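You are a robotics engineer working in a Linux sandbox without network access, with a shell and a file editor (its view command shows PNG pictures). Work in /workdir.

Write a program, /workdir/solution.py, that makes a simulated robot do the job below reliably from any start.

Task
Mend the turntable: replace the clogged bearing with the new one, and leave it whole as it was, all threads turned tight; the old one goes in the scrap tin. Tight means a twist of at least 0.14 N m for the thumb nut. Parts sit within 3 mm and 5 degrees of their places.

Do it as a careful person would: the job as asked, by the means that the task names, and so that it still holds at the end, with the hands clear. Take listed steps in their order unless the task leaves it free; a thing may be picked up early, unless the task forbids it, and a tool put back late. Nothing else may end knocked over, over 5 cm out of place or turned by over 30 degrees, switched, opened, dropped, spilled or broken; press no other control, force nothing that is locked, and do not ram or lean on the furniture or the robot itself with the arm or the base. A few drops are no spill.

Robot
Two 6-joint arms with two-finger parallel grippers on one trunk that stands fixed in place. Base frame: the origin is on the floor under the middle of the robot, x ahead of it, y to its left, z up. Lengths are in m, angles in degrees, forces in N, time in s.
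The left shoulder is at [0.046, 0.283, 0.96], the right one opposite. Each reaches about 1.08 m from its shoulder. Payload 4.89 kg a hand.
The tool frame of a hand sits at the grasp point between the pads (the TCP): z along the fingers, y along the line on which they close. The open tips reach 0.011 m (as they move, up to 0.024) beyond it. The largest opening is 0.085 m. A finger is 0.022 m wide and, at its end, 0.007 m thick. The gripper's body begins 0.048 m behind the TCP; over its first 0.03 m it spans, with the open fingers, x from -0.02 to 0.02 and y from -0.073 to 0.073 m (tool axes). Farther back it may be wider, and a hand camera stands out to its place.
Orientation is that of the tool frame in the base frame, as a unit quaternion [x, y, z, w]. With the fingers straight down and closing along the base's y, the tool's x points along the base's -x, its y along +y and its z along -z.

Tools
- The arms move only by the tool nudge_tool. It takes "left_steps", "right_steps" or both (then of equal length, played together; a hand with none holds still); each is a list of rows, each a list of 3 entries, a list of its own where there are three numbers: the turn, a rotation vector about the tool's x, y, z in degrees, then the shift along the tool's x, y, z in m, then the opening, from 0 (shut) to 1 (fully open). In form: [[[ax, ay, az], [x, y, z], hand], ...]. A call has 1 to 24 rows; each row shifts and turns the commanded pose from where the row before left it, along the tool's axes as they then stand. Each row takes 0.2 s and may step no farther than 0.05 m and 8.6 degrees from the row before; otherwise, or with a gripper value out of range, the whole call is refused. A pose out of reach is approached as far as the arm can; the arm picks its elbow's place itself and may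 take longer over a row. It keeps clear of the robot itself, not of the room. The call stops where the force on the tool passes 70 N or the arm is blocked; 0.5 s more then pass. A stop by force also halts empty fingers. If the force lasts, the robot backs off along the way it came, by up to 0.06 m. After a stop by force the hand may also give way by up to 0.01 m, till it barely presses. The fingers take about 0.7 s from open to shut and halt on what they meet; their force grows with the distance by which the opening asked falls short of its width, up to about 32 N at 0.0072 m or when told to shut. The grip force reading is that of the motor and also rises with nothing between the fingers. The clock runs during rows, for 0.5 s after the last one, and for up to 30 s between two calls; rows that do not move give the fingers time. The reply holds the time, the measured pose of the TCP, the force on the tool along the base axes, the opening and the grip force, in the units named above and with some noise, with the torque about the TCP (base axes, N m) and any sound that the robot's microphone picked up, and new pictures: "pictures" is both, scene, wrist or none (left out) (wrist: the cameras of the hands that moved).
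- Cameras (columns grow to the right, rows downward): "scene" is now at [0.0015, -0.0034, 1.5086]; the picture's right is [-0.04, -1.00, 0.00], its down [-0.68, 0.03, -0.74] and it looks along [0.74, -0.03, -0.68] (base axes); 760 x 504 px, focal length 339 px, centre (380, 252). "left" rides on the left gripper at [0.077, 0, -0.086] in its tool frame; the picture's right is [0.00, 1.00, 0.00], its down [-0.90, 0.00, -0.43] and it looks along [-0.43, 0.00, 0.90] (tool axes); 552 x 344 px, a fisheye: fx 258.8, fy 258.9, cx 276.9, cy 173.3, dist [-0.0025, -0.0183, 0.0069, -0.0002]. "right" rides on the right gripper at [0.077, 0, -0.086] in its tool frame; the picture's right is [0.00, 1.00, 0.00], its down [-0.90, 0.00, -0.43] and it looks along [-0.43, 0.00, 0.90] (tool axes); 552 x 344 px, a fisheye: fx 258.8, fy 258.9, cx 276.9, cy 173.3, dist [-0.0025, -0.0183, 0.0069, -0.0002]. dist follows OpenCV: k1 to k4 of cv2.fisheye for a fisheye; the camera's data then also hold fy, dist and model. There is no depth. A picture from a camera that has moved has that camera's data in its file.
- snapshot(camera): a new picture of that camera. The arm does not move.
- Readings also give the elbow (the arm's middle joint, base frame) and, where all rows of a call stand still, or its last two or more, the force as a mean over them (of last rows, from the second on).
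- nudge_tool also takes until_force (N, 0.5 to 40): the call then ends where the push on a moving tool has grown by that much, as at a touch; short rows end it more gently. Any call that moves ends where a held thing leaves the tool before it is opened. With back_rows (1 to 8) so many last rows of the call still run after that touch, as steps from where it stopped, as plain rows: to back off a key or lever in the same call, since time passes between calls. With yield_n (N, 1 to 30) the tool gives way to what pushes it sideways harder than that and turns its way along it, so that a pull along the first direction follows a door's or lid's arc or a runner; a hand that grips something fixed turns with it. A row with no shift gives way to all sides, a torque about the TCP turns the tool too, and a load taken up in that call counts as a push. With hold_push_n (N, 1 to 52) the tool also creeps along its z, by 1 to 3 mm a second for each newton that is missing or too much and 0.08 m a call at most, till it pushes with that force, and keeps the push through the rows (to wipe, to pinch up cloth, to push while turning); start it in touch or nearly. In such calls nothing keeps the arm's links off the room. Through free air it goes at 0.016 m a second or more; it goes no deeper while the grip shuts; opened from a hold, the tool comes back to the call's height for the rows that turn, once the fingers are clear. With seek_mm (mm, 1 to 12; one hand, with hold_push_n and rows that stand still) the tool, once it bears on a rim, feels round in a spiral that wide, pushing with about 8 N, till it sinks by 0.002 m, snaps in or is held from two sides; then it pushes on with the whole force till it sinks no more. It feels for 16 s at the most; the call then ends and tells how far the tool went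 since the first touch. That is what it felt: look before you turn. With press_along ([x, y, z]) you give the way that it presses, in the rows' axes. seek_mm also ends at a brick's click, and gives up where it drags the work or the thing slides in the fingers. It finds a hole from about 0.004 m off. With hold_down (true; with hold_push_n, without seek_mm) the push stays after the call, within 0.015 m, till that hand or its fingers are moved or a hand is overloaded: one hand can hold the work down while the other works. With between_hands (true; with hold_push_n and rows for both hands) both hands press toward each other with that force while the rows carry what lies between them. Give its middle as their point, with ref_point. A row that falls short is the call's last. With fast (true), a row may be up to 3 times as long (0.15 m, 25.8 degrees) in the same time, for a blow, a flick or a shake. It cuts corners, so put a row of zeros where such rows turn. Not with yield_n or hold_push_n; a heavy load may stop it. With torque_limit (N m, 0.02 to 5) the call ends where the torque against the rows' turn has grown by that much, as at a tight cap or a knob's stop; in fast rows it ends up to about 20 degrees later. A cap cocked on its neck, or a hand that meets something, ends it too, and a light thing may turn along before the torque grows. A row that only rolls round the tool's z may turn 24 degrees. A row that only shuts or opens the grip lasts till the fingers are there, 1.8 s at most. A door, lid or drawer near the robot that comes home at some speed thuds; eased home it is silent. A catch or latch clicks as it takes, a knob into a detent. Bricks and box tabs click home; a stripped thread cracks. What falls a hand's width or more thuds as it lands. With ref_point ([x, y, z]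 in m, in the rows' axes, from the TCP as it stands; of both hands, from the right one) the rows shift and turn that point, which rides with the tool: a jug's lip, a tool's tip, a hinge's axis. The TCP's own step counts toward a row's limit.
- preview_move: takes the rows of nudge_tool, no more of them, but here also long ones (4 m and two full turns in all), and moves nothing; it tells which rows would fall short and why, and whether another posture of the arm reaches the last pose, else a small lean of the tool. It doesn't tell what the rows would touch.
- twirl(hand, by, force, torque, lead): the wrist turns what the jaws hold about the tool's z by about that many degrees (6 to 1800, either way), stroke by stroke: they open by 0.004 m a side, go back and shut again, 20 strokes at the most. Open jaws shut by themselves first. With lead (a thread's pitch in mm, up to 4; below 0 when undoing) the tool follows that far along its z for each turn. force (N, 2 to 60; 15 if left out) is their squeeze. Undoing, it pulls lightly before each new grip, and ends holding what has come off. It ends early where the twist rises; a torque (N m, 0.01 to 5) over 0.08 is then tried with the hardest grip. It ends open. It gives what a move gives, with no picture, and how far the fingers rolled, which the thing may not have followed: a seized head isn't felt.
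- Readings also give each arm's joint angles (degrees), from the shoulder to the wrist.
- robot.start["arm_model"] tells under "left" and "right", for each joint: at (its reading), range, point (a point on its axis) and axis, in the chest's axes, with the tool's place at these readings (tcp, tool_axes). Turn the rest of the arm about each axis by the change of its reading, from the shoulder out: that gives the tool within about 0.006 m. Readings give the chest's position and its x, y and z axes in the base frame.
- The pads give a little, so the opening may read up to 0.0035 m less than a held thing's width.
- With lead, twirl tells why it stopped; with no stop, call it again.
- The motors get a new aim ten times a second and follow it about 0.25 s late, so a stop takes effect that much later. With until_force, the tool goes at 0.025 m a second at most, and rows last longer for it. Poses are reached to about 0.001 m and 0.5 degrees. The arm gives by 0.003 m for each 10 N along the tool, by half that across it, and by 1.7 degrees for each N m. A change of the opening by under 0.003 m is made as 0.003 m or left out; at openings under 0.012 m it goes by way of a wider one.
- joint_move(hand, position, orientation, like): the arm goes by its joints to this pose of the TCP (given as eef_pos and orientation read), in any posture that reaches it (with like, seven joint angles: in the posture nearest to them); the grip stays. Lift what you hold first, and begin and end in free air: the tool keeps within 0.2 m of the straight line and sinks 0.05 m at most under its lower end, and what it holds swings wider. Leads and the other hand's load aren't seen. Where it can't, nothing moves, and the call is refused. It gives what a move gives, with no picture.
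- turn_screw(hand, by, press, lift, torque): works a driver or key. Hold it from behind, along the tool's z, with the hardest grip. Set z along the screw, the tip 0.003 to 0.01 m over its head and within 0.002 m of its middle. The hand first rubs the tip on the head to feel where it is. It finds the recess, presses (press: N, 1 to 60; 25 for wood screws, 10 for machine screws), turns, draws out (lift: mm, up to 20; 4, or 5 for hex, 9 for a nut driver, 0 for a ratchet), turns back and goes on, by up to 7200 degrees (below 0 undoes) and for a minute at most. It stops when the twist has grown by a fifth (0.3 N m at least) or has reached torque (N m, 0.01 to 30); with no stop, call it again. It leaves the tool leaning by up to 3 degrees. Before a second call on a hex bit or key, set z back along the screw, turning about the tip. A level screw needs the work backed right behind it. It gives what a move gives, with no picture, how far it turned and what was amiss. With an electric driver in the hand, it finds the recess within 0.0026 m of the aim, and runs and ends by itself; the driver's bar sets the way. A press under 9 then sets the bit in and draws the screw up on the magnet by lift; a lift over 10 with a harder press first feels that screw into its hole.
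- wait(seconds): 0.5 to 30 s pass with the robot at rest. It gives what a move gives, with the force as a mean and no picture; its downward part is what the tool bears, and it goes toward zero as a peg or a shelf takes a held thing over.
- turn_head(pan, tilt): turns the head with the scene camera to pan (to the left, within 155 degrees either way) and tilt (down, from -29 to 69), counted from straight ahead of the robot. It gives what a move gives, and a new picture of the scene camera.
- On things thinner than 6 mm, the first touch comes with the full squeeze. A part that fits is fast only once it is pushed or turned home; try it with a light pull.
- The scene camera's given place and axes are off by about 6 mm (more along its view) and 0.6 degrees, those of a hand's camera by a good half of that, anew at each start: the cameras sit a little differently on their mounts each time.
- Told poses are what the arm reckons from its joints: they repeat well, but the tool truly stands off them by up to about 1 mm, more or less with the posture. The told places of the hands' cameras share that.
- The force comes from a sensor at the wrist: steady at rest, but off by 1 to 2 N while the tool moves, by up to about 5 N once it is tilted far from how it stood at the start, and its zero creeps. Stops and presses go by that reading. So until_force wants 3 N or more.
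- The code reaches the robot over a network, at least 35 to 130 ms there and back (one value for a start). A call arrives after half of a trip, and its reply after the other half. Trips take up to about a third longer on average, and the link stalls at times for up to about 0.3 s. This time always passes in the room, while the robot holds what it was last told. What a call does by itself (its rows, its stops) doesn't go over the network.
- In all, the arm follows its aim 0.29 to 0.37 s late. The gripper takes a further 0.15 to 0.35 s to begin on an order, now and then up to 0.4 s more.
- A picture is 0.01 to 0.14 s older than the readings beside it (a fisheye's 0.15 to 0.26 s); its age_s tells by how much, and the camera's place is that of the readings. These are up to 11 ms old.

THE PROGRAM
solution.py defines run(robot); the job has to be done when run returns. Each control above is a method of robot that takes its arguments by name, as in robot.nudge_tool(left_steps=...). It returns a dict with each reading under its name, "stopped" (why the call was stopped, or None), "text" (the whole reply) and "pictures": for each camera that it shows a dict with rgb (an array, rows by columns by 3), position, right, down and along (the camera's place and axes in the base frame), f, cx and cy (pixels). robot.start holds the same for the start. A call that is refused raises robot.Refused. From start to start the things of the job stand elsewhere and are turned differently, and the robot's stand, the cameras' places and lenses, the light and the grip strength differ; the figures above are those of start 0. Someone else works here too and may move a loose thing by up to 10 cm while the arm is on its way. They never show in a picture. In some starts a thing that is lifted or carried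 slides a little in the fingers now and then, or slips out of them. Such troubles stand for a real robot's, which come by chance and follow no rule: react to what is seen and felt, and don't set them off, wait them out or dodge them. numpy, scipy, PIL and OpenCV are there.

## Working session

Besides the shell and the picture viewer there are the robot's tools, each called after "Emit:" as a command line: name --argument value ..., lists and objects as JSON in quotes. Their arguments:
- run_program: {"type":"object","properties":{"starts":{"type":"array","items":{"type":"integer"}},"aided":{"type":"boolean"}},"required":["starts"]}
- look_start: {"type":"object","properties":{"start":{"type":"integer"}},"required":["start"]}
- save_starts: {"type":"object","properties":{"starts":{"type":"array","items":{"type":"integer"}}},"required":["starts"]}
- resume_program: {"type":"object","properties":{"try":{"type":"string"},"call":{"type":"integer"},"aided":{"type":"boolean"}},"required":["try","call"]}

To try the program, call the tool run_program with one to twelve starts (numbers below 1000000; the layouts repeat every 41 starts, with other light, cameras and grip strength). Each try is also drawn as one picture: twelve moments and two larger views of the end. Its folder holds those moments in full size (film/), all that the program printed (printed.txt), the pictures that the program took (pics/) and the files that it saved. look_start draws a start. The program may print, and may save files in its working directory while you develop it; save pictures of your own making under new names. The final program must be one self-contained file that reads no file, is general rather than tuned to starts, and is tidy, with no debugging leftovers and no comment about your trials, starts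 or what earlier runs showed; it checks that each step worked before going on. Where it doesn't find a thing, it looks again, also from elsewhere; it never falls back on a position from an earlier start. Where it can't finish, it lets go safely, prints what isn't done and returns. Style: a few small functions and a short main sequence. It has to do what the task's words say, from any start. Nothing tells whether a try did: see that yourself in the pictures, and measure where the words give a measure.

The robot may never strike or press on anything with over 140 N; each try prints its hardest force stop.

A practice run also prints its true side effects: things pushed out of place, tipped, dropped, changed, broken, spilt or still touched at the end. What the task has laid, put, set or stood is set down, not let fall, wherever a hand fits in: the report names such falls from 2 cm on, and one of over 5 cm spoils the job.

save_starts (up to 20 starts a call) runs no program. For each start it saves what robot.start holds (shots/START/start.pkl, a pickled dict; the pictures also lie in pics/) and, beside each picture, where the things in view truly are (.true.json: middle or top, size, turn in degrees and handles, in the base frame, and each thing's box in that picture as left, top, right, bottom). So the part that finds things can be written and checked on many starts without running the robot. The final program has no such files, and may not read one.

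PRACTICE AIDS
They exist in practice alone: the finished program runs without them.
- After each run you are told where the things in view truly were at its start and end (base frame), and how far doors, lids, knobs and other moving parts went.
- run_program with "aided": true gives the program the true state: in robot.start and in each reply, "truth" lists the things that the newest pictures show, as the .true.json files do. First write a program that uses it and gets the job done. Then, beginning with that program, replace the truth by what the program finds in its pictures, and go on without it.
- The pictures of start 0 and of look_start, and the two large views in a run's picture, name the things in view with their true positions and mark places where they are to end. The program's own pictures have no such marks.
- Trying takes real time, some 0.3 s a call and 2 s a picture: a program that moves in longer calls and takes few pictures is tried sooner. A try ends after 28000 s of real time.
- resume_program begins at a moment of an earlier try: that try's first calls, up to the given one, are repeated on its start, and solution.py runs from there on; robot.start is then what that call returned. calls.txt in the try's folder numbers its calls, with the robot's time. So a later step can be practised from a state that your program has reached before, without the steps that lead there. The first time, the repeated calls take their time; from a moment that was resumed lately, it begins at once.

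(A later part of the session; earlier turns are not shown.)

```bash
cd /workdir && sed -n 1,430p dev/final.py
```

```text
"""Mend the turntable: take it apart, scrap the clogged bearing, build it up with the new one.

Lengths are in mm and angles in degrees, in the robot's base frame. The place of a part is
the middle of its underside.
"""
from collections import namedtuple
from itertools import islice

import cv2
import numpy as np
from numpy.linalg import norm
from scipy import ndimage
from scipy.optimize import least_squares
from scipy.signal import fftconvolve
from scipy.spatial.transform import Rotation

# A colour is given by the ranges of green / red, of (green - blue) / red, and of red.
STEEL = ((0.82, 1.13), (-0.15, 0.22), (60, 255))
BLACK = ((0.8, 1.13), (-0.15, 0.22), (0, 190))
BROWN = ((0.55, 0.89), (0.07, 0.28), (0, 205))
CORK = ((0.62, 0.98), (0.15, 0.4), (60, 255))
YELLOW = ((0.6, 1.08), (0.34, 1), (90, 255))

# Every part is round. profile: the (radius, height) corners of its outside, from the bottom up.
# face, bore: the rims of its widest upper face and of its hole. seat: its height on the spindle.
# width: what the fingers take. tips: the height of the fingertips in that grip.
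Part = namedtuple('Part', 'name colour profile face bore seat width tips')
FOOT = Part('foot', None, ((66, 0), (66, 10), (30, 22), (30, 30), (6, 30), (6, 92), (4, 94), (4, 104)),
            (66, 10), (6, 30), 0, 0, 0)
OLD = Part('clogged bearing', BROWN, ((21, 0), (21, 12)), (20.7, 12), (7, 12), 30, 42, 5.7)
NEW = OLD._replace(name='new bearing', colour=STEEL, profile=((20.9, 8.5), (20.9, 12)))  # a mirror lower down
COVER = Part('dust cover', YELLOW, ((26, 0), (26, 12.6)), (25.7, 13), (7, 13), 32, 52, 5)
PLATE = Part('ringed plate', STEEL, ((70, 0), (70, 7.5), (20, 8), (20, 30)), (70, 8), (7, 30), 45, 40, 11)
CHUCK = Part('cork chuck', CORK, ((35, 0), (35, 4), (28, 16), (28, 37.5), (26.5, 39)), (28, 38), (7, 39), 53, 56, 18)
NUT = Part('thumb nut', BLACK, ((15.4, 0.5), (15.4, 14.2)), (15.5, 14.4), (4, 14.4), 93.6, 32, 3)
PLATE_RINGS = (41.4, 50.5, 60.5)
STUD_TOP, THREAD_PITCH = 104, 1.25
TIN_RADIUS, TIN_FLOOR, TIN_RIM = 72, 4, 24
TIGHT = 0.22        # N m: a good margin over the 0.14 asked for
WORK_HEIGHT = 750   # about; measured on the turntable
REACH = 895         # from the shoulder, with the fingers straight down
OPEN = 85
STROKE = 300
TRIES = 7
MM = 0.001
UP = np.array([0, 0, 1.0])
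STILL = (np.zeros(3), np.zeros(3))
NARROW, WIDE = (3, 2, 2), (10, 6, 3, 2, 2)  # how far from an outline its edges are sought, in pixels


class Trouble(Exception):
    """A step did not work out."""


def apart(a, b):
    """Distance as seen from above."""
    return norm((a - b)[..., :2], axis=-1)


def radius(part):
    return part.profile[0][0]


def tip_reach(opening):
    """How far the fingertips stand beyond the TCP."""
    return np.interp(opening, [9, 31, 42, 59, 85], [23.9, 23.1, 21.8, 18.8, 10.6])


# Seeing

class View:
    """A hand camera's picture. fix corrects the camera's told place by a shift and a turn."""

    def __init__(self, picture, fix, tcp, turn, opening):
        self.picture, self.tcp, self.turn, self.opening = picture, tcp, turn.as_matrix(), opening
        self.image = cv2.GaussianBlur(picture['rgb'].astype(np.float32), (0, 0), 0.7)
        self.correct(fix)

    def correct(self, fix):
        axes = np.column_stack([self.picture[k] for k in ('right', 'down', 'along')])
        self.eye = np.divide(self.picture['position'], MM) + axes @ fix[:3]
        self.axes = axes @ Rotation.from_rotvec(fix[3:], degrees=True).as_matrix()

    def pixels(self, points):
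        lens, local = self.picture, (points - self.eye) @ self.axes
        aside = norm(local[..., :2], axis=-1) + 1e-9
        angle = np.arctan2(aside, local[..., 2])
        bent = angle * np.polyval([*lens['dist'][::-1], 1], angle ** 2) / aside
        return local[..., :2] * bent[..., None] * [lens['f'], lens['fy']] + [lens['cx'], lens['cy']]

    def sample(self, pixels):
        return cv2.remap(self.image, pixels.astype(np.float32), None, cv2.INTER_LINEAR,
                         borderMode=cv2.BORDER_REPLICATE)

    def shows(self, points):
        """Which points lie in the picture and not behind the camera's own hand."""
        half = np.array(self.image.shape[1::-1]) / 2
        off = self.pixels(points) - half
        clear = (np.abs(off) < half - 4).all(-1) & (norm(off, axis=-1) < 0.96 * half[0])
        eye, ends = (self.eye - self.tcp) @ self.turn, (points - self.tcp) @ self.turn
        for x in (12, 0, -12):
            share = (eye[0] - x) / np.maximum(eye[0] - ends[..., 0], 1e-6)
            _, y, z = np.moveaxis(eye + share[..., None] * (ends - eye), -1, 0)
            out = np.abs(y) - self.opening / 2
            finger = (-1.5 < out) & (out < 25 - z) & (z < tip_reach(self.opening) + 2)
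            clear &= ~((share < 1.05) & (finger | (z < -42)))
        return clear

    def plan(self, middle, half, step):
        """A square of the level plane through middle: its points, their colours, which are seen."""
        line = np.arange(-half, half + step, step)
        points = middle + np.stack(np.meshgrid(line, line, [0], indexing='ij'), -1)[:, :, 0]
        return points, self.sample(self.pixels(points)), self.shows(points)


def circle(size, height, count=48):
    angle = np.linspace(0, 2 * np.pi, count, endpoint=False)
    return np.column_stack([size * np.cos(angle), size * np.sin(angle), np.full(count, height)])


def outline(part, eye):
    """Points on the part's outline as seen from eye, and which of them are on a drawn ring."""
    corners = np.array([(0, part.profile[0][1]), *part.profile, (0, part.profile[-1][1])], float)
    rims = [circle(*part.bore, 32)]
    for before, corner, after in zip(corners, corners[1:], corners[2:]):
        normals = np.array([corner - before, after - corner])[:, ::-1] * [1, -1]
        if np.linalg.det(normals) > 0 and corner[0] > 10:
            rim = circle(*corner, int(np.clip(3.5 * corner[0], 48, 160)))
            sight = np.column_stack([rim[:, :2] @ eye[:2] / corner[0], np.full(len(rim), eye[2])]) - corner
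            rims.append(rim[(sight @ normals.T).prod(1) < 0])
    rings = [circle(size, part.face[1], 100) for size in PLATE_RINGS if part is PLATE]
    points = np.vstack(rims + rings)
    return points, np.arange(len(points)) >= sum(map(len, rims))


def hidden(points, eye, solids):
    """Which points lie behind one of the solids, given as {part: place}."""
    rays = points[:, None] + (eye - points)[:, None] * np.geomspace(0.005, 0.7, 48)[:, None]
    behind = np.zeros(len(points), bool)
    for part, place in solids.items():
        sizes, heights = np.transpose(part.profile)
        size = np.interp(rays[..., 2] - place[2], heights + 1e-6 * np.arange(len(heights)), sizes, 0, 0)
        behind |= (apart(rays, place) < size - 0.2).any(1)
    return behind


def edges(view, points, axis, ring, span):
    """The best edge within span pixels across an outline at each point: pixel, normal, weight."""
    pixels = view.pixels(points)
    along = view.pixels(points + 1e-3 * np.cross(UP, points - axis)) - pixels
    normal = along[:, ::-1] * [1, -1] / norm(along, axis=1, keepdims=True)
    steps = np.arange(-span - 1.5, span + 1.6, 0.5)
    seen = view.sample(pixels[:, None] + normal[:, None] * steps[:, None])
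    rise = norm(seen[:, 4:] - seen[:, :-4], axis=2)
    dip = 2 * np.maximum((seen[:, 4:] + seen[:, :-4] - 2 * seen[:, 2:-2]).mean(2), 0)
    strength, steps = np.where(ring[:, None], dip, rise), steps[3:-3]
    left, middle, right = strength[:, :-2], strength[:, 1:-1], strength[:, 2:]
    peaks = middle * (middle >= np.maximum(left, right))
    best = np.arange(len(points)), (np.tanh(peaks / 40) * np.exp(-0.5 * (steps / span) ** 2)).argmax(1)
    bend = np.minimum(left - 2 * middle + right, -1e-6)[best]
    offset = steps[best[1]] + 0.25 * np.clip((left - right)[best] / bend, -1, 1)
    return pixels + normal * offset[:, None], normal, np.clip((peaks[best] - 5) / 25, 0, 1)


def fit(views, parts, place, others={}, slack=0, fix=(), spans=NARROW):
    """Lay the outlines of the parts, stacked as on the spindle, on the edges in the views.

    The height may be off by about slack. Given a fix, the camera's place is fitted too.
    Returns the first part's place, the share of the outlines that has an edge, and the fix.
    """
    state = start = np.r_[place, fix]
    spread, change = np.array([50, 50, slack, 4, 4, 8, 0.6, 0.6, 0.6])[:len(start)], np.zeros(len(start))

    def misses(state):
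        for view in views if len(fix) else ():
            view.correct(state[3:])
        return np.concatenate([((view.pixels(state[:3] + points) - pixels) * normal).sum(1)
                               for view, points, pixels, normal, _ in found])

    for span in spans:
        found, rims, whole = [], [], 0
        stack = {part: state[:3] + UP * (part.seat - parts[0].seat) for part in parts}
        for view in views:
            for part, base in stack.items():
                points, ring = outline(part, view.eye - base)
                points, whole = points + base, whole + np.sum(~ring)
                keep = view.shows(points) & ~hidden(points, view.eye, {**others, **stack}) & ~(ring & (span > 4))
                if keep.any():
                    found.append((view, points[keep] - state[:3], *edges(view, points[keep], base, ring[keep], span)))
                    rims.extend(~ring[keep])
        weight = np.concatenate([entry[-1] for entry in found] + [[]])
        if len(weight) < 20:
            return place, 0, fix
        change = least_squares(lambda x: np.r_[misses(start + spread * x) * weight, x], change,
                               loss='cauchy', f_scale=span / 5).x
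        state = start + spread * change
    backed = (np.abs(misses(state)) < 1) * np.minimum(2 * weight, 1) * np.where(rims, 1, 0.4)
    sought = np.maximum(rims, backed).sum()  # drawn rings are faint, and count only where they are seen
    return state[:3], backed.sum() / max(sought, 0.45 * whole), state[3:]


def round_spots(view, part, middle, half):
    """Places within half of middle where the picture shows a rim like the part's, best first."""
    (size, height), step = part.face, 0.75 if half < 60 else 1.5
    points, image, shown = view.plan(middle + UP * height, half + size + 6, step)
    down, across = np.gradient(cv2.GaussianBlur(image, (0, 0), 0.8), axis=(0, 1))
    slope = down + 1j * across
    direction = (slope ** 2).sum(2) / ((np.abs(slope) ** 2).sum(2) + 60) * shown
    line = np.arange(-int(size / step) - 3, int(size / step) + 4) * step
    spoke = line[:, None] + 1j * line
    ring = sum(np.exp(-0.5 * ((np.abs(spoke) - rim) / step) ** 2) for rim in (size, part.bore[0]))
    votes = fftconvolve(direction, ring * np.exp(-2j * np.angle(spoke)) / ring.sum(), 'same').real
    peaks = (votes == ndimage.maximum_filter(votes, 7)) & (votes > 0.12) & (apart(points, middle) < half)
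    return points[peaks][np.argsort(-votes[peaks])] - UP * height


def looks_like(view, part, place, others):
    """Whether the part's upper face would be in sight there. From afar, its colour has to be right too."""
    ring = place + circle(0.72 * part.face[0], part.face[1] - 1)
    ring = ring[view.shows(ring) & ~hidden(ring, view.eye, others)]
    if len(ring) < 10 or norm(place - view.tcp) < 150:
        return len(ring) >= 10
    red, green, blue = np.median(view.sample(view.pixels(ring)[None])[0], axis=0).clip(1, 255)
    return all(low <= value <= high for value, (low, high) in zip((green / red, (green - blue) / red, red), part.colour))


def see_board(view, foot):
    """Points of the board that the turntable stands on, and how far each is from its edge."""
    step = 4
    points, image, shown = view.plan(foot, 400, step)
    warmth = 1 - image[..., 2] / image[..., 0].clip(1)
    slope = norm(np.gradient(image, axis=(0, 1)), axis=(0, 3)) / image.mean(2).clip(1)
    near = shown & (np.abs(apart(points, foot) - 125) < 15)
    wood = shown & (slope < 0.12) & ((warmth > 0.3 * np.median(warmth[near])) | (image[..., 1] > 250))
    patches = ndimage.label(ndimage.binary_opening(wood, iterations=2))[0]
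    board = patches == np.bincount(patches[near], weights=patches[near] > 0).argmax()
    board = cv2.fillConvexPoly(np.zeros(board.shape, np.uint8), cv2.convexHull(cv2.findNonZero(board * np.uint8(1))), 1)
    return points[board > 0], step * ndimage.distance_transform_edt(np.pad(board, 1))[1:-1, 1:-1][board > 0]


def see_tin(view, middle, half):
    """The middle of the red tin's floor and the heading of its long side, or two Nones."""
    points, image, shown = view.plan(middle + UP * TIN_RIM / 2, half, step=2)
    red, green, blue = np.moveaxis(image, 2, 0)
    patches = ndimage.label(shown & (red > 50) & (0.84 * red - green > 1.5 * np.abs(green - blue)))[0]
    for label in 1 + np.argsort(-np.bincount(patches.ravel())[1:])[:3]:
        centre, sides, angle = cv2.minAreaRect(points[patches == label][:, :2].astype(np.float32))
        if 75 < min(sides) < 125 and 95 < max(sides) < 145:
            return np.array([*centre, middle[2] + TIN_FLOOR]), angle + 90 * np.argmax(sides)
    return None, None


# Moving

class Arm:
    """One arm, its camera's fix, and the part that it holds."""

    def __init__(self, robot, side):
        start = robot.start
        self.robot, self.side, self.fix = robot, side, np.zeros(6)
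        base = np.dot(start['arm_model'][side]['point'][0], start['chest axes'])
        self.shoulder = (start['chest position'] + base) / MM
        self.opening, self.held, self.hold, self.seen = OPEN, None, None, None
        self.read(start)

    def read(self, reply):
        self.tcp = np.divide(reply[f'{self.side}_eef_pos'], MM)
        self.turn = Rotation.from_quat(reply[f'{self.side}_orientation'])
        self.width = reply[f'{self.side}_gripper_width'] / MM
        self.twist = reply[f'{self.side}_torque'][2]

    @property
    def load(self):
        """The place of the held part."""
        return self.tcp + self.turn.apply(self.hold)

    def distance(self, point):
        return apart(point, self.shoulder)

    def facing(self, point, yaw=0, lean=0):
        """Fingers down and the camera toward the shoulder, then turned and leaned forward."""
        x, y, _ = point - self.shoulder
        return Rotation.from_euler('ZY', [np.degrees(np.arctan2(y, x)) + yaw, 180 - lean], degrees=True)

    def short_of(self, point, gap=0):
        """The point, drawn toward the shoulder till it is in reach, and then by gap more."""
        back = (self.shoulder - point) * [1, 1, 0] / self.distance(point)
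        return point + back * (gap + max(0, self.distance(point) - REACH))

    def play(self, rows, **stops):
        """Run rows of (turn, shift). Tells whether one of the stops asked for ended them."""
        for first in range(0, len(rows), 24):
            steps = [[np.multiply(turn, 1.0).tolist(), np.multiply(shift, MM).tolist(), self.opening / OPEN]
                     for turn, shift in rows[first:first + 24]]
            reply = self.robot.nudge_tool(**{f'{self.side}_steps': steps}, **stops)
            self.read(reply)
            stopped = reply['stopped']
            if self.held and (self.width < self.held.width - 8 or 'left the tool' in str(stopped)):
                part, self.held = self.held, None
                raise Trouble(f'the {part.name} slipped out of the fingers')
            if stopped and not stops:
                raise Trouble(f'the {self.side} arm was stopped')
            if stopped:
                return True
        return False

    def move(self, target, turn=None, step=35, **stops):
        """Go straight to a pose, by at most step in a row."""
        shift = target - self.tcp
        swing = np.zeros(3) if turn is None else (self.turn.inv() * turn).as_rotvec(degrees=True)
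        count = int(max(norm(shift) / step, norm(swing) / 8)) + 1
        turns = [self.turn * Rotation.from_rotvec(swing * row / count, degrees=True) for row in range(count)]
        rows = [(swing / count, each.inv().apply(shift / count)) for each in turns]
        return self.play(rows + ([] if stops else [STILL]), **stops)

    def settle(self, target):
        """Go to the point over target at this height, taking out what friction leaves."""
        for _ in range(3):
            if apart(target, self.tcp) > 0.3:
                self.move(np.r_[target[:2], self.tcp[2]])

    def roll(self, angle, sink=0, **stops):
        """Turn about the fingers' axis, clockwise as seen from above, going down by sink."""
        count = int(abs(angle) / 23.5) + 1
        return self.play([(UP * angle / count, UP * sink / count)] * count, **stops)

    def spread(self, opening):
        self.held, self.opening = None, min(opening, OPEN)
        self.play([STILL])

    def grip(self, part, place):
        self.spread(0)
        if abs(self.width - part.width) > 4:
            raise Trouble(f'the fingers did not close on the {part.name}')
        self.held, self.hold = part, self.turn.inv().apply(place - self.tcp) * [1, 0, 1]

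    def look(self):
        self.play([STILL])
        picture = self.robot.snapshot(camera=self.side)['pictures'][self.side]
        return View(picture, self.fix, self.tcp, self.turn, self.width)

    def seen_hold(self):
        """Where the camera sees the held part, along the tool's axes."""
        place, score, _ = fit([self.look()], [self.held], self.load, slack=8, spans=WIDE)
        if score < 0.45:
            raise Trouble(f'the {self.held.name} sits askew in the fingers')
        return self.turn.inv().apply(place - self.tcp)

    def centre_load(self, point):
        """Bring the held part exactly over a point, allowing for a slide in the fingers."""
        slide = (self.seen_hold() - self.seen) * [1, 0, 1]
        if norm(slide) > 1.2:
            self.hold, self.seen = self.hold + slide, self.seen + slide
        self.settle(self.tcp + point - self.load)


# The job

class Job:
    """What is known of the workplace, and the steps of the repair."""

    def __init__(self, robot):
        self.arms = [Arm(robot, 'left'), Arm(robot, 'right')]
        self.places = {}
        self.main = self.busy = self.arms[0]
        self.board = self.margins = self.tin = None
        self.cover_clings, self.failures = False, 0
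        self.viewpoints = [(690, 0.65), (640, 0.1), (640, 0.9)]  # ahead of a shoulder, and toward the middle

    @property
    def foot(self):
        return self.places[FOOT]

    def seat(self, part):
        return self.foot + UP * part.seat

    def on_spindle(self, part):
        return part in self.places and apart(self.places[part], self.foot) < 5

    def underlay(self, part):
        """The height of what clings under the part."""
        return COVER.face[1] if part is PLATE and self.cover_clings else 0

    def nearest(self, point):
        return min(self.arms, key=lambda arm: arm.distance(point))

    def footprints(self, but):
        """(place, radius) of all that is in a part's way."""
        things = [(place, radius(part)) for part, place in self.places.items() if part is not but]
        return things + ([] if self.tin is None else [(self.tin, TIN_RADIUS)])

    # Getting about

    def rise(self, arm):
        """Go up till the fingers and what they hold pass over the turntable."""
        level = self.foot[2] if FOOT in self.places else WORK_HEIGHT
        hang = arm.tcp[2] - arm.load[2] + COVER.face[1] * (arm.held is PLATE) if arm.held else 24
        short = level + STUD_TOP + 12 + hang - arm.tcp[2]
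        if short > 1:
            arm.move(arm.tcp + UP * short, step=15)

    def rest(self, arm):
        self.rise(arm)
        point = arm.shoulder + [520, 0, 80]
        arm.move(point, arm.facing(point))

    def travel(self, arm, target, turn):
        """Go over everything to the point above target, with the other arm out of the way."""
        if arm is not self.busy:
            self.rest(self.busy)
            self.busy = arm
        self.rise(arm)
        arm.move(np.r_[target[:2], max(target[2], min(arm.tcp[2], WORK_HEIGHT + 175))], turn)

    def overviews(self, first):
        """Pictures of the work top from one place after another."""
        for arm in sorted(self.arms, key=lambda arm: arm is not first):
            for ahead, inward in self.viewpoints:
                point = np.array([arm.shoulder[0] + ahead, arm.shoulder[1] * (1 - inward), WORK_HEIGHT + 270])
                self.travel(arm, point, arm.facing(point, lean=8))
                arm.spread(OPEN)
                yield arm.look()

    # Finding things

    def survey(self):
        """Find the turntable, tune both hand cameras on it, and find the board and the new bearing."""
        for arm in self.arms:
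            self.rest(arm)
        top = [PLATE, CHUCK, NUT]
```

```bash
cd /workdir && sed -n 430,850p dev/final.py
```

```text
        top = [PLATE, CHUCK, NUT]
        for view in self.overviews(self.arms[0]):
            spots = round_spots(view, PLATE, view.tcp * [1, 1, 0] + UP * (WORK_HEIGHT + PLATE.seat), 350)
            fits = [fit([view], top, spot, slack=10, spans=WIDE) for spot in spots[:3]]
            place, score, _ = max(fits, key=lambda each: each[1], default=(None, 0, None))
            if score > 0.45:
                break
        else:
            raise Trouble('the turntable was not found')
        self.places = {part: place + UP * (part.seat - PLATE.seat) for part in (FOOT, OLD, COVER, *top)}
        surveyor = self.busy
        self.main = min(self.arms, key=lambda arm: max(arm.distance(place), REACH))
        for arm in sorted(self.arms, key=lambda arm: arm is self.main):
            self.calibrate(arm)
        view.correct(surveyor.fix)
        self.board, self.margins = see_board(view, self.foot)
        self.tin = see_tin(view, self.foot, 400)[0]
        self.locate(NEW)

    def calibrate(self, arm):
        """Find how the arm's camera truly sits, from pictures of the turntable from all sides."""
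        over, views = arm.short_of(self.foot), []
        for gap, height, lean in ((30, 145, 30), (20, 200, 0), (0, 150, 0)):
            self.travel(arm, arm.short_of(self.foot, gap) + UP * height, arm.facing(over, lean=lean))
            arm.move(arm.short_of(self.foot, gap) + UP * height)
            views.append(arm.look())
        for angle in (-150, 75, 150, 75):
            arm.roll(angle)
            views.append(arm.look())
        arm.roll(-150)
        place, score, arm.fix = fit(views, [PLATE, CHUCK, NUT], self.seat(PLATE), slack=20, fix=arm.fix, spans=(16, *WIDE))
        if score < 0.5:
            raise Trouble(f'the {arm.side} camera does not make out the turntable')
        self.shift_turntable(place - self.seat(PLATE))

    def shift_turntable(self, shift):
        self.places.update({part: place + shift for part, place in self.places.items() if self.on_spindle(part)})

    def can_lie(self, part, place):
        """Rules out places inside the board, and those off it that no arm reaches."""
        if apart(self.board, place).min() < 6:
            return place[2] > self.foot[2] + self.underlay(part) - 3
        return self.nearest(place).distance(place) < REACH

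    def spot(self, view, part, middle, half, slack=0):
        """The part's place in a picture, within half of middle and about on its level, or None."""
        others = {each: place for each, place in self.places.items() if each is not part}

        def possible(place):
            return (apart(place, middle) < half and abs(place[2] - middle[2]) < 2 * slack + 1
                    and self.can_lie(part, place) and looks_like(view, part, place, others))

        guesses = [middle, *islice(filter(possible, round_spots(view, part, middle, half)), 6)]
        fits = [fit([view], [part], guess, others, slack, spans=WIDE[1:] if slack else NARROW) for guess in guesses]
        fits.sort(key=lambda each: -each[1])
        return next((place for place, score, _ in fits if score > 0.55 and possible(place)), None)

    def spot_close(self, view, part, middle, half, slack=8):
        """The same for a close view, which also shows a part that lies higher or lower than thought."""
        place = self.spot(view, part, middle, half)
        return self.spot(view, part, middle, half, slack) if place is None else place

    def scan(self, view, part):
        """The part's place on the spindle, the board, the table or another part, or None."""
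        base = self.foot + UP * self.underlay(part)
        areas = [(self.seat(part), 4, 0), (base, 450, 0), (base, 450, 8)]
        areas += [(place + UP * each.face[1], radius(each), 8) for each, place in self.places.items()]
        return next((place for area in areas if (place := self.spot(view, part, *area)) is not None), None)

    def search(self, part, count=None):
        """Look for a part from one viewpoint after another. Tells whether it was found."""
        for view in islice(self.overviews(self.main), count):
            place = self.scan(view, part)
            if place is not None:
                self.places[part] = place
                return True
        return False

    def locate(self, part):
        if part not in self.places and not self.search(part):
            raise Trouble(f'the {part.name} was not found')
        return self.places[part]

    def inspect(self):
        """Look at the turntable from above, and note where it stands."""
        arm = self.main
        self.travel(arm, self.foot, arm.facing(self.foot))
        view = arm.look()
        stack = [part for part in (PLATE, CHUCK) if self.on_spindle(part)] or [FOOT]
        base, expected = stack[0], self.seat(stack[0])
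        fits = [fit([view], stack, guess) for guess in (expected, *round_spots(view, base, expected, 120)[:2])]
        place, score, _ = max(fits, key=lambda each: each[1])
        if score > 0.5 and (base is FOOT or apart(place, expected) > 2.5):  # the plate has play on the spindle
            self.shift_turntable(place - expected)
        return view

    def is_seated(self, part):
        view = self.inspect()
        return self.spot_close(view, part, self.seat(part), 3, slack=2) is not None

    def is_in_sight(self, part):
        """Whether the part is seen on its seat or anywhere else."""
        if self.is_seated(part):
            return True
        self.places.pop(part, None)
        return self.search(part, len(self.viewpoints))

    def free_spot(self, part, arms):
        """A place on the board with room for the part and the fingers, in reach of the arms."""
        away = apart(self.board, self.foot)
        lacks = [130 - away, radius(part) + 8 - self.margins]
        lacks += [arm.distance(self.board) - REACH + 15 for arm in arms]
        lacks += [size + radius(part) + 35 - apart(self.board, place) for place, size in self.footprints(part)]
        cost = away + 0.6 * arms[0].distance(self.board) + 30 * np.maximum(lacks, 0).sum(0)
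        return self.board[cost.argmin()] + UP * self.underlay(part)

    def free_turn(self, arm, part, place):
        """The hand's turn that leaves the fingers and the camera room round a part."""
        if self.on_spindle(part):
            return arm.facing(place)
        if arm.distance(place) > REACH:
            return arm.facing(place, lean=min(35, (arm.distance(place) - REACH + 15) / 3.4))
        things = [thing for thing in self.footprints(part) if apart(thing[0], place) > 30]
        side = part.width / 2 + 20

        def room(yaw):
            points = place + arm.facing(place, yaw).apply([[0, side, 0], [0, -side, 0], [77, 0, 0]])
            gaps = [apart(points[:2], where).min() - size for where, size in things]
            return min(25, *gaps, apart(points[2], self.foot) - 50) - abs(yaw) / 30

        return arm.facing(place, max(range(-120, 121, 15), key=room))

    # Handling parts

    def reach_round(self, arm, part):
        """Bring the open fingers round a part, looking again on the way. Tells whether it lies flat."""
        place, flat = self.places[part], True
        turn = self.free_turn(arm, part, place)
        fingers = turn.apply(UP)
        offset = UP * (part.tips + 11 * norm(fingers[:2])) - fingers * tip_reach(part.width)
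        self.travel(arm, place + offset, turn)
        arm.spread(part.width + 22)
        for height, leeway in ((55, 25), (0, 5)):
            target = place + offset + UP * height
            arm.move(target, turn, step=5, until_force=8)
            seen, short = self.spot_close(arm.look(), part, place, leeway), arm.tcp[2] - target[2]
            flat &= seen is not None and short < 4
            if not flat and (self.failures < 2 or short > 12):  # one that is found again and again lies tilted
                del self.places[part]
                raise Trouble(f'the {part.name} is not as it was')
            self.places[part] = place = place if seen is None else seen
        arm.settle(place + offset)
        return flat

    def pick(self, arm, part):
        """Grip a part, free it, and lift it over the turntable's height."""
        flat = self.reach_round(arm, part)
        if part is NUT and self.on_spindle(NUT):
            self.unscrew(arm)
        else:
            arm.grip(part, self.places[part])
        del self.places[part]
        if not flat:
            raise Trouble(f'the {part.name} has to be laid flat first')
        arm.seen = arm.seen_hold()
        arm.move(arm.tcp + UP * 6, step=0.3)  # slowly, so that a greasy part under it stays behind
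        self.rise(arm)

    def carry(self, arm, place):
        """Bring the held part over a place."""
        (x, y, _), (u, v, _) = place - arm.shoulder, arm.load - arm.shoulder
        turn = Rotation.from_rotvec(UP * (np.arctan2(y, x) - np.arctan2(v, u))) * arm.turn
        self.travel(arm, place - turn.apply(arm.hold), turn)

    def lower(self, arm, place, force, step):
        """Lower the held part toward a place. Returns how high above it the part came to rest."""
        target = place - arm.turn.apply(arm.hold) - UP * 16
        for _ in range(8):
            before = arm.tcp[2]
            if not arm.move(target, step=step, until_force=force):
                raise Trouble(f'the {arm.held.name} met nothing to rest on')
            if arm.load[2] - place[2] < 1.5 or before - arm.tcp[2] < 1:
                break
            target[:2] = arm.tcp[:2]  # after a first touch, go the way that the spindle guides
        return arm.load[2] - place[2]

    def feel_on(self, arm, place, leeway, **push):
        """Lower the held part on the spindle to a place. Where it snags, try a little to each side."""
        for offset in [np.zeros(3), *circle(1.1, 0, 6), *circle(2.1, 0, 10)]:
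            arm.centre_load(place + offset)
            if self.lower(arm, place + offset, **push) < leeway:
                return
            arm.move(arm.tcp + UP * 5)
        raise Trouble(f'the {arm.held.name} does not go on the spindle')

    def release(self, arm, place):
        part = arm.held
        arm.spread(part.width + 11)
        self.places[part] = place
        self.rise(arm)

    def put_down(self, arm, place):
        part = arm.held
        self.carry(arm, place)
        arm.move(place - arm.turn.apply(arm.hold) + UP * 40, step=20)
        height = self.lower(arm, place, force=4, step=3)
        self.release(arm, place)
        if height > (24 if part is PLATE else 10):
            del self.places[part]
            raise Trouble(f'the {part.name} came to rest too high')

    def park(self, part, user=None):
        """Set a part down on the board, in reach of the arm that needs it next."""
        place = self.locate(part)
        arm = self.main if self.on_spindle(part) or self.main.distance(place) < REACH else self.nearest(place)
        self.pick(arm, part)
        self.put_down(arm, self.free_spot(part, [user or self.main, arm]))

    def fetch(self, arm, part):
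        """Pick a part up with this arm's fingers straight down, by way of a better place if need be."""
        if arm.distance(self.locate(part)) > REACH and not (arm is self.main and self.on_spindle(part)):
            self.park(part, arm)
        self.pick(arm, part)

    def mount(self, part):
        """Put a part on the spindle, and see that it sits."""
        arm = self.main
        if part is NUT or norm(self.locate(part) - self.seat(part)) > 3:
            self.fetch(arm, part)
            self.carry(arm, self.foot)
            if part is NUT:
                self.screw_on(arm)
            else:
                self.feel_on(arm, self.seat(part), 6, force=6, step=4)
            self.release(arm, self.seat(part))
            self.wind(arm, 0)
        if not self.is_seated(part):
            del self.places[part]
            raise Trouble(f'the {part.name} is not on its seat')

    def find_tin(self):
        for view in self.overviews(self.arms[1]):
            self.tin = see_tin(view, self.foot, 500)[0]
            if self.tin is not None:
                return
        raise Trouble('the scrap tin was not found')

    def check_tin(self, view):
        """Note the tin's place as seen from close by. Returns the heading of its long side."""
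        self.tin, heading = see_tin(view, self.tin - UP * TIN_FLOOR, 180)
        if self.tin is None:
            raise Trouble('the scrap tin is no longer in its place')
        return heading

    def scrap(self, part):
        """Lay a part in the tin, and see that it lies there."""
        if self.tin is None:
            self.find_tin()
        arm = self.nearest(self.tin)
        if apart(self.locate(part), self.tin) > 35:
            self.fetch(arm, part)
            self.carry(arm, self.tin)
            heading, (x, y, _) = self.check_tin(arm.look()), arm.turn.apply([0, 1, 0])
            arm.roll((np.degrees(np.arctan2(y, x)) - heading + 90) % 180 - 90)  # the fingers need the long side
            self.put_down(arm, self.tin)
        self.travel(arm, self.tin, arm.facing(self.tin))
        arm.spread(OPEN)
        view = arm.look()
        self.check_tin(view)
        if self.spot(view, part, self.tin, 35) is None:
            del self.places[part]
            raise Trouble(f'the {part.name} is not in the tin')

    # The thumb nut

    def wind(self, arm, angle):
        """Roll the hand to this angle from its usual turn."""
        now = (arm.facing(arm.tcp).inv() * arm.turn).as_rotvec(degrees=True)[2]
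        if abs(angle - now) > 5:
            arm.roll(angle - now)

    def regrip(self, arm, angle):
        """Let go of the nut on its thread, roll the hand to angle, and take the nut again."""
        place, offset = np.r_[self.foot[:2], self.places[NUT][2]], UP * (NUT.tips + tip_reach(NUT.width))
        arm.spread(NUT.width + 11)
        self.wind(arm, angle)
        arm.move(place + offset)
        arm.settle(place + offset)
        arm.grip(NUT, place)

    def turn_nut(self, arm, angle, **stops):
        before = arm.tcp[2]
        stopped = arm.roll(angle, THREAD_PITCH * angle / 360, **stops)
        self.places[NUT] = self.places[NUT] + UP * (arm.tcp[2] - before if stopped else -THREAD_PITCH * angle / 360)
        return stopped

    def is_caught(self, arm):
        """Pull lightly on the nut, to feel whether its thread holds."""
        start = arm.tcp
        caught = arm.move(start + UP * 5, step=1, until_force=4)
        if caught:
            arm.move(start)
        return caught

    def unscrew(self, arm):
        for _ in range(14):
            self.regrip(arm, STROKE / 2)
            self.turn_nut(arm, -STROKE)
            if self.places[NUT][2] > self.seat(NUT)[2] + 5 and not self.is_caught(arm):
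                self.rise(arm)
                self.wind(arm, 0)
                return
        raise Trouble('the thumb nut does not come off')

    def screw_on(self, arm):
        """Feel for the stud with the held nut, start the thread and run the nut down tight."""
        self.wind(arm, -STROKE / 2)
        self.feel_on(arm, self.foot + UP * (STUD_TOP - 3), 1.5, force=3, step=2)
        self.places[NUT] = arm.load
        arm.move(arm.tcp - UP)
        if self.turn_nut(arm, STROKE, torque_limit=0.2) or not self.is_caught(arm):
            raise Trouble('the thumb nut did not take the thread')
        for _ in range(10):
            self.regrip(arm, -STROKE / 2)
            if self.turn_nut(arm, STROKE, torque_limit=0.2):
                break
        if self.places[NUT][2] > self.seat(NUT)[2] + 2.5:
            raise Trouble('the thumb nut jams on the thread')
        self.tighten(arm)

    def tighten(self, arm):
        self.regrip(arm, -STROKE / 4)
        slack = arm.twist
        for _ in range(75):
            arm.roll(2, torque_limit=0.3)
            if arm.twist - slack >= TIGHT:
                return
        raise Trouble('the thumb nut does not come tight')

    # The whole repair

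    def make_safe(self):
        """Set down what the busy hand holds, open it and lift it."""
        arm = self.busy
        if arm.held is NUT and self.on_spindle(NUT) and self.is_caught(arm):
            arm.spread(NUT.width + 16)
        elif arm.held:
            self.places.pop(arm.held, None)
            self.put_down(arm, self.free_spot(arm.held, [self.main, arm]))
        elif arm.opening < 1:
            arm.spread(max(arm.width + 16, 50))
        self.rise(arm)
        self.wind(arm, 0)

    def attempt(self, step, *arguments):
        """Do a step, and try again where it does not work out."""
        for self.failures in range(TRIES):
            try:
                if self.failures:
                    self.make_safe()
                    if self.board is not None:
                        self.inspect()
                return step(*arguments)
            except Trouble as trouble:
                reason = trouble
                print(f'Trouble: {reason}.')
                if self.failures:
                    self.viewpoints.append(self.viewpoints.pop(0))
        raise reason

    def take_apart(self):
        for part in (NUT, CHUCK, PLATE):
            self.attempt(self.park, part)
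        self.cover_clings = not self.attempt(self.is_in_sight, COVER)
        self.places[PLATE] = self.places[PLATE] + UP * self.underlay(PLATE)
        if self.on_spindle(COVER):
            self.attempt(self.park, COVER)
        if not self.attempt(self.is_in_sight, OLD):  # it came off inside the cover, which is lifted off it now
            lid = PLATE if self.cover_clings else COVER
            self.places[OLD] = np.r_[self.places[lid][:2], self.foot[2]]
            self.attempt(self.park, lid)

    def build_up(self):
        self.attempt(self.inspect)
        self.attempt(self.mount, NEW)
        if self.cover_clings:
            self.attempt(self.mount, PLATE)
            if self.attempt(self.is_in_sight, COVER):  # it was left behind after all
                self.cover_clings = False
                self.attempt(self.park, PLATE)
        for part in (CHUCK, NUT) if self.cover_clings else (COVER, PLATE, CHUCK, NUT):
            self.attempt(self.mount, part)


def run(robot):
    job = Job(robot)
    stages = [('finding the turntable', lambda: job.attempt(job.survey)),
              ('taking the turntable apart', job.take_apart),
              ('scrapping the clogged bearing', lambda: job.attempt(job.scrap, OLD)),
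              ('building the turntable up with the new bearing', job.build_up)]
    try:
        while stages:
            stages[0][1]()
            del stages[0]
        print('The turntable is mended.')
    except (Trouble, robot.Refused) as trouble:
        print(f'Given up: {trouble}. Not done: {", ".join(name for name, _ in stages)}.')
    try:
        job.make_safe()
        job.rest(job.busy)
    except (Trouble, robot.Refused) as trouble:
        print(f'The hands could not be taken clear: {trouble}.')
```

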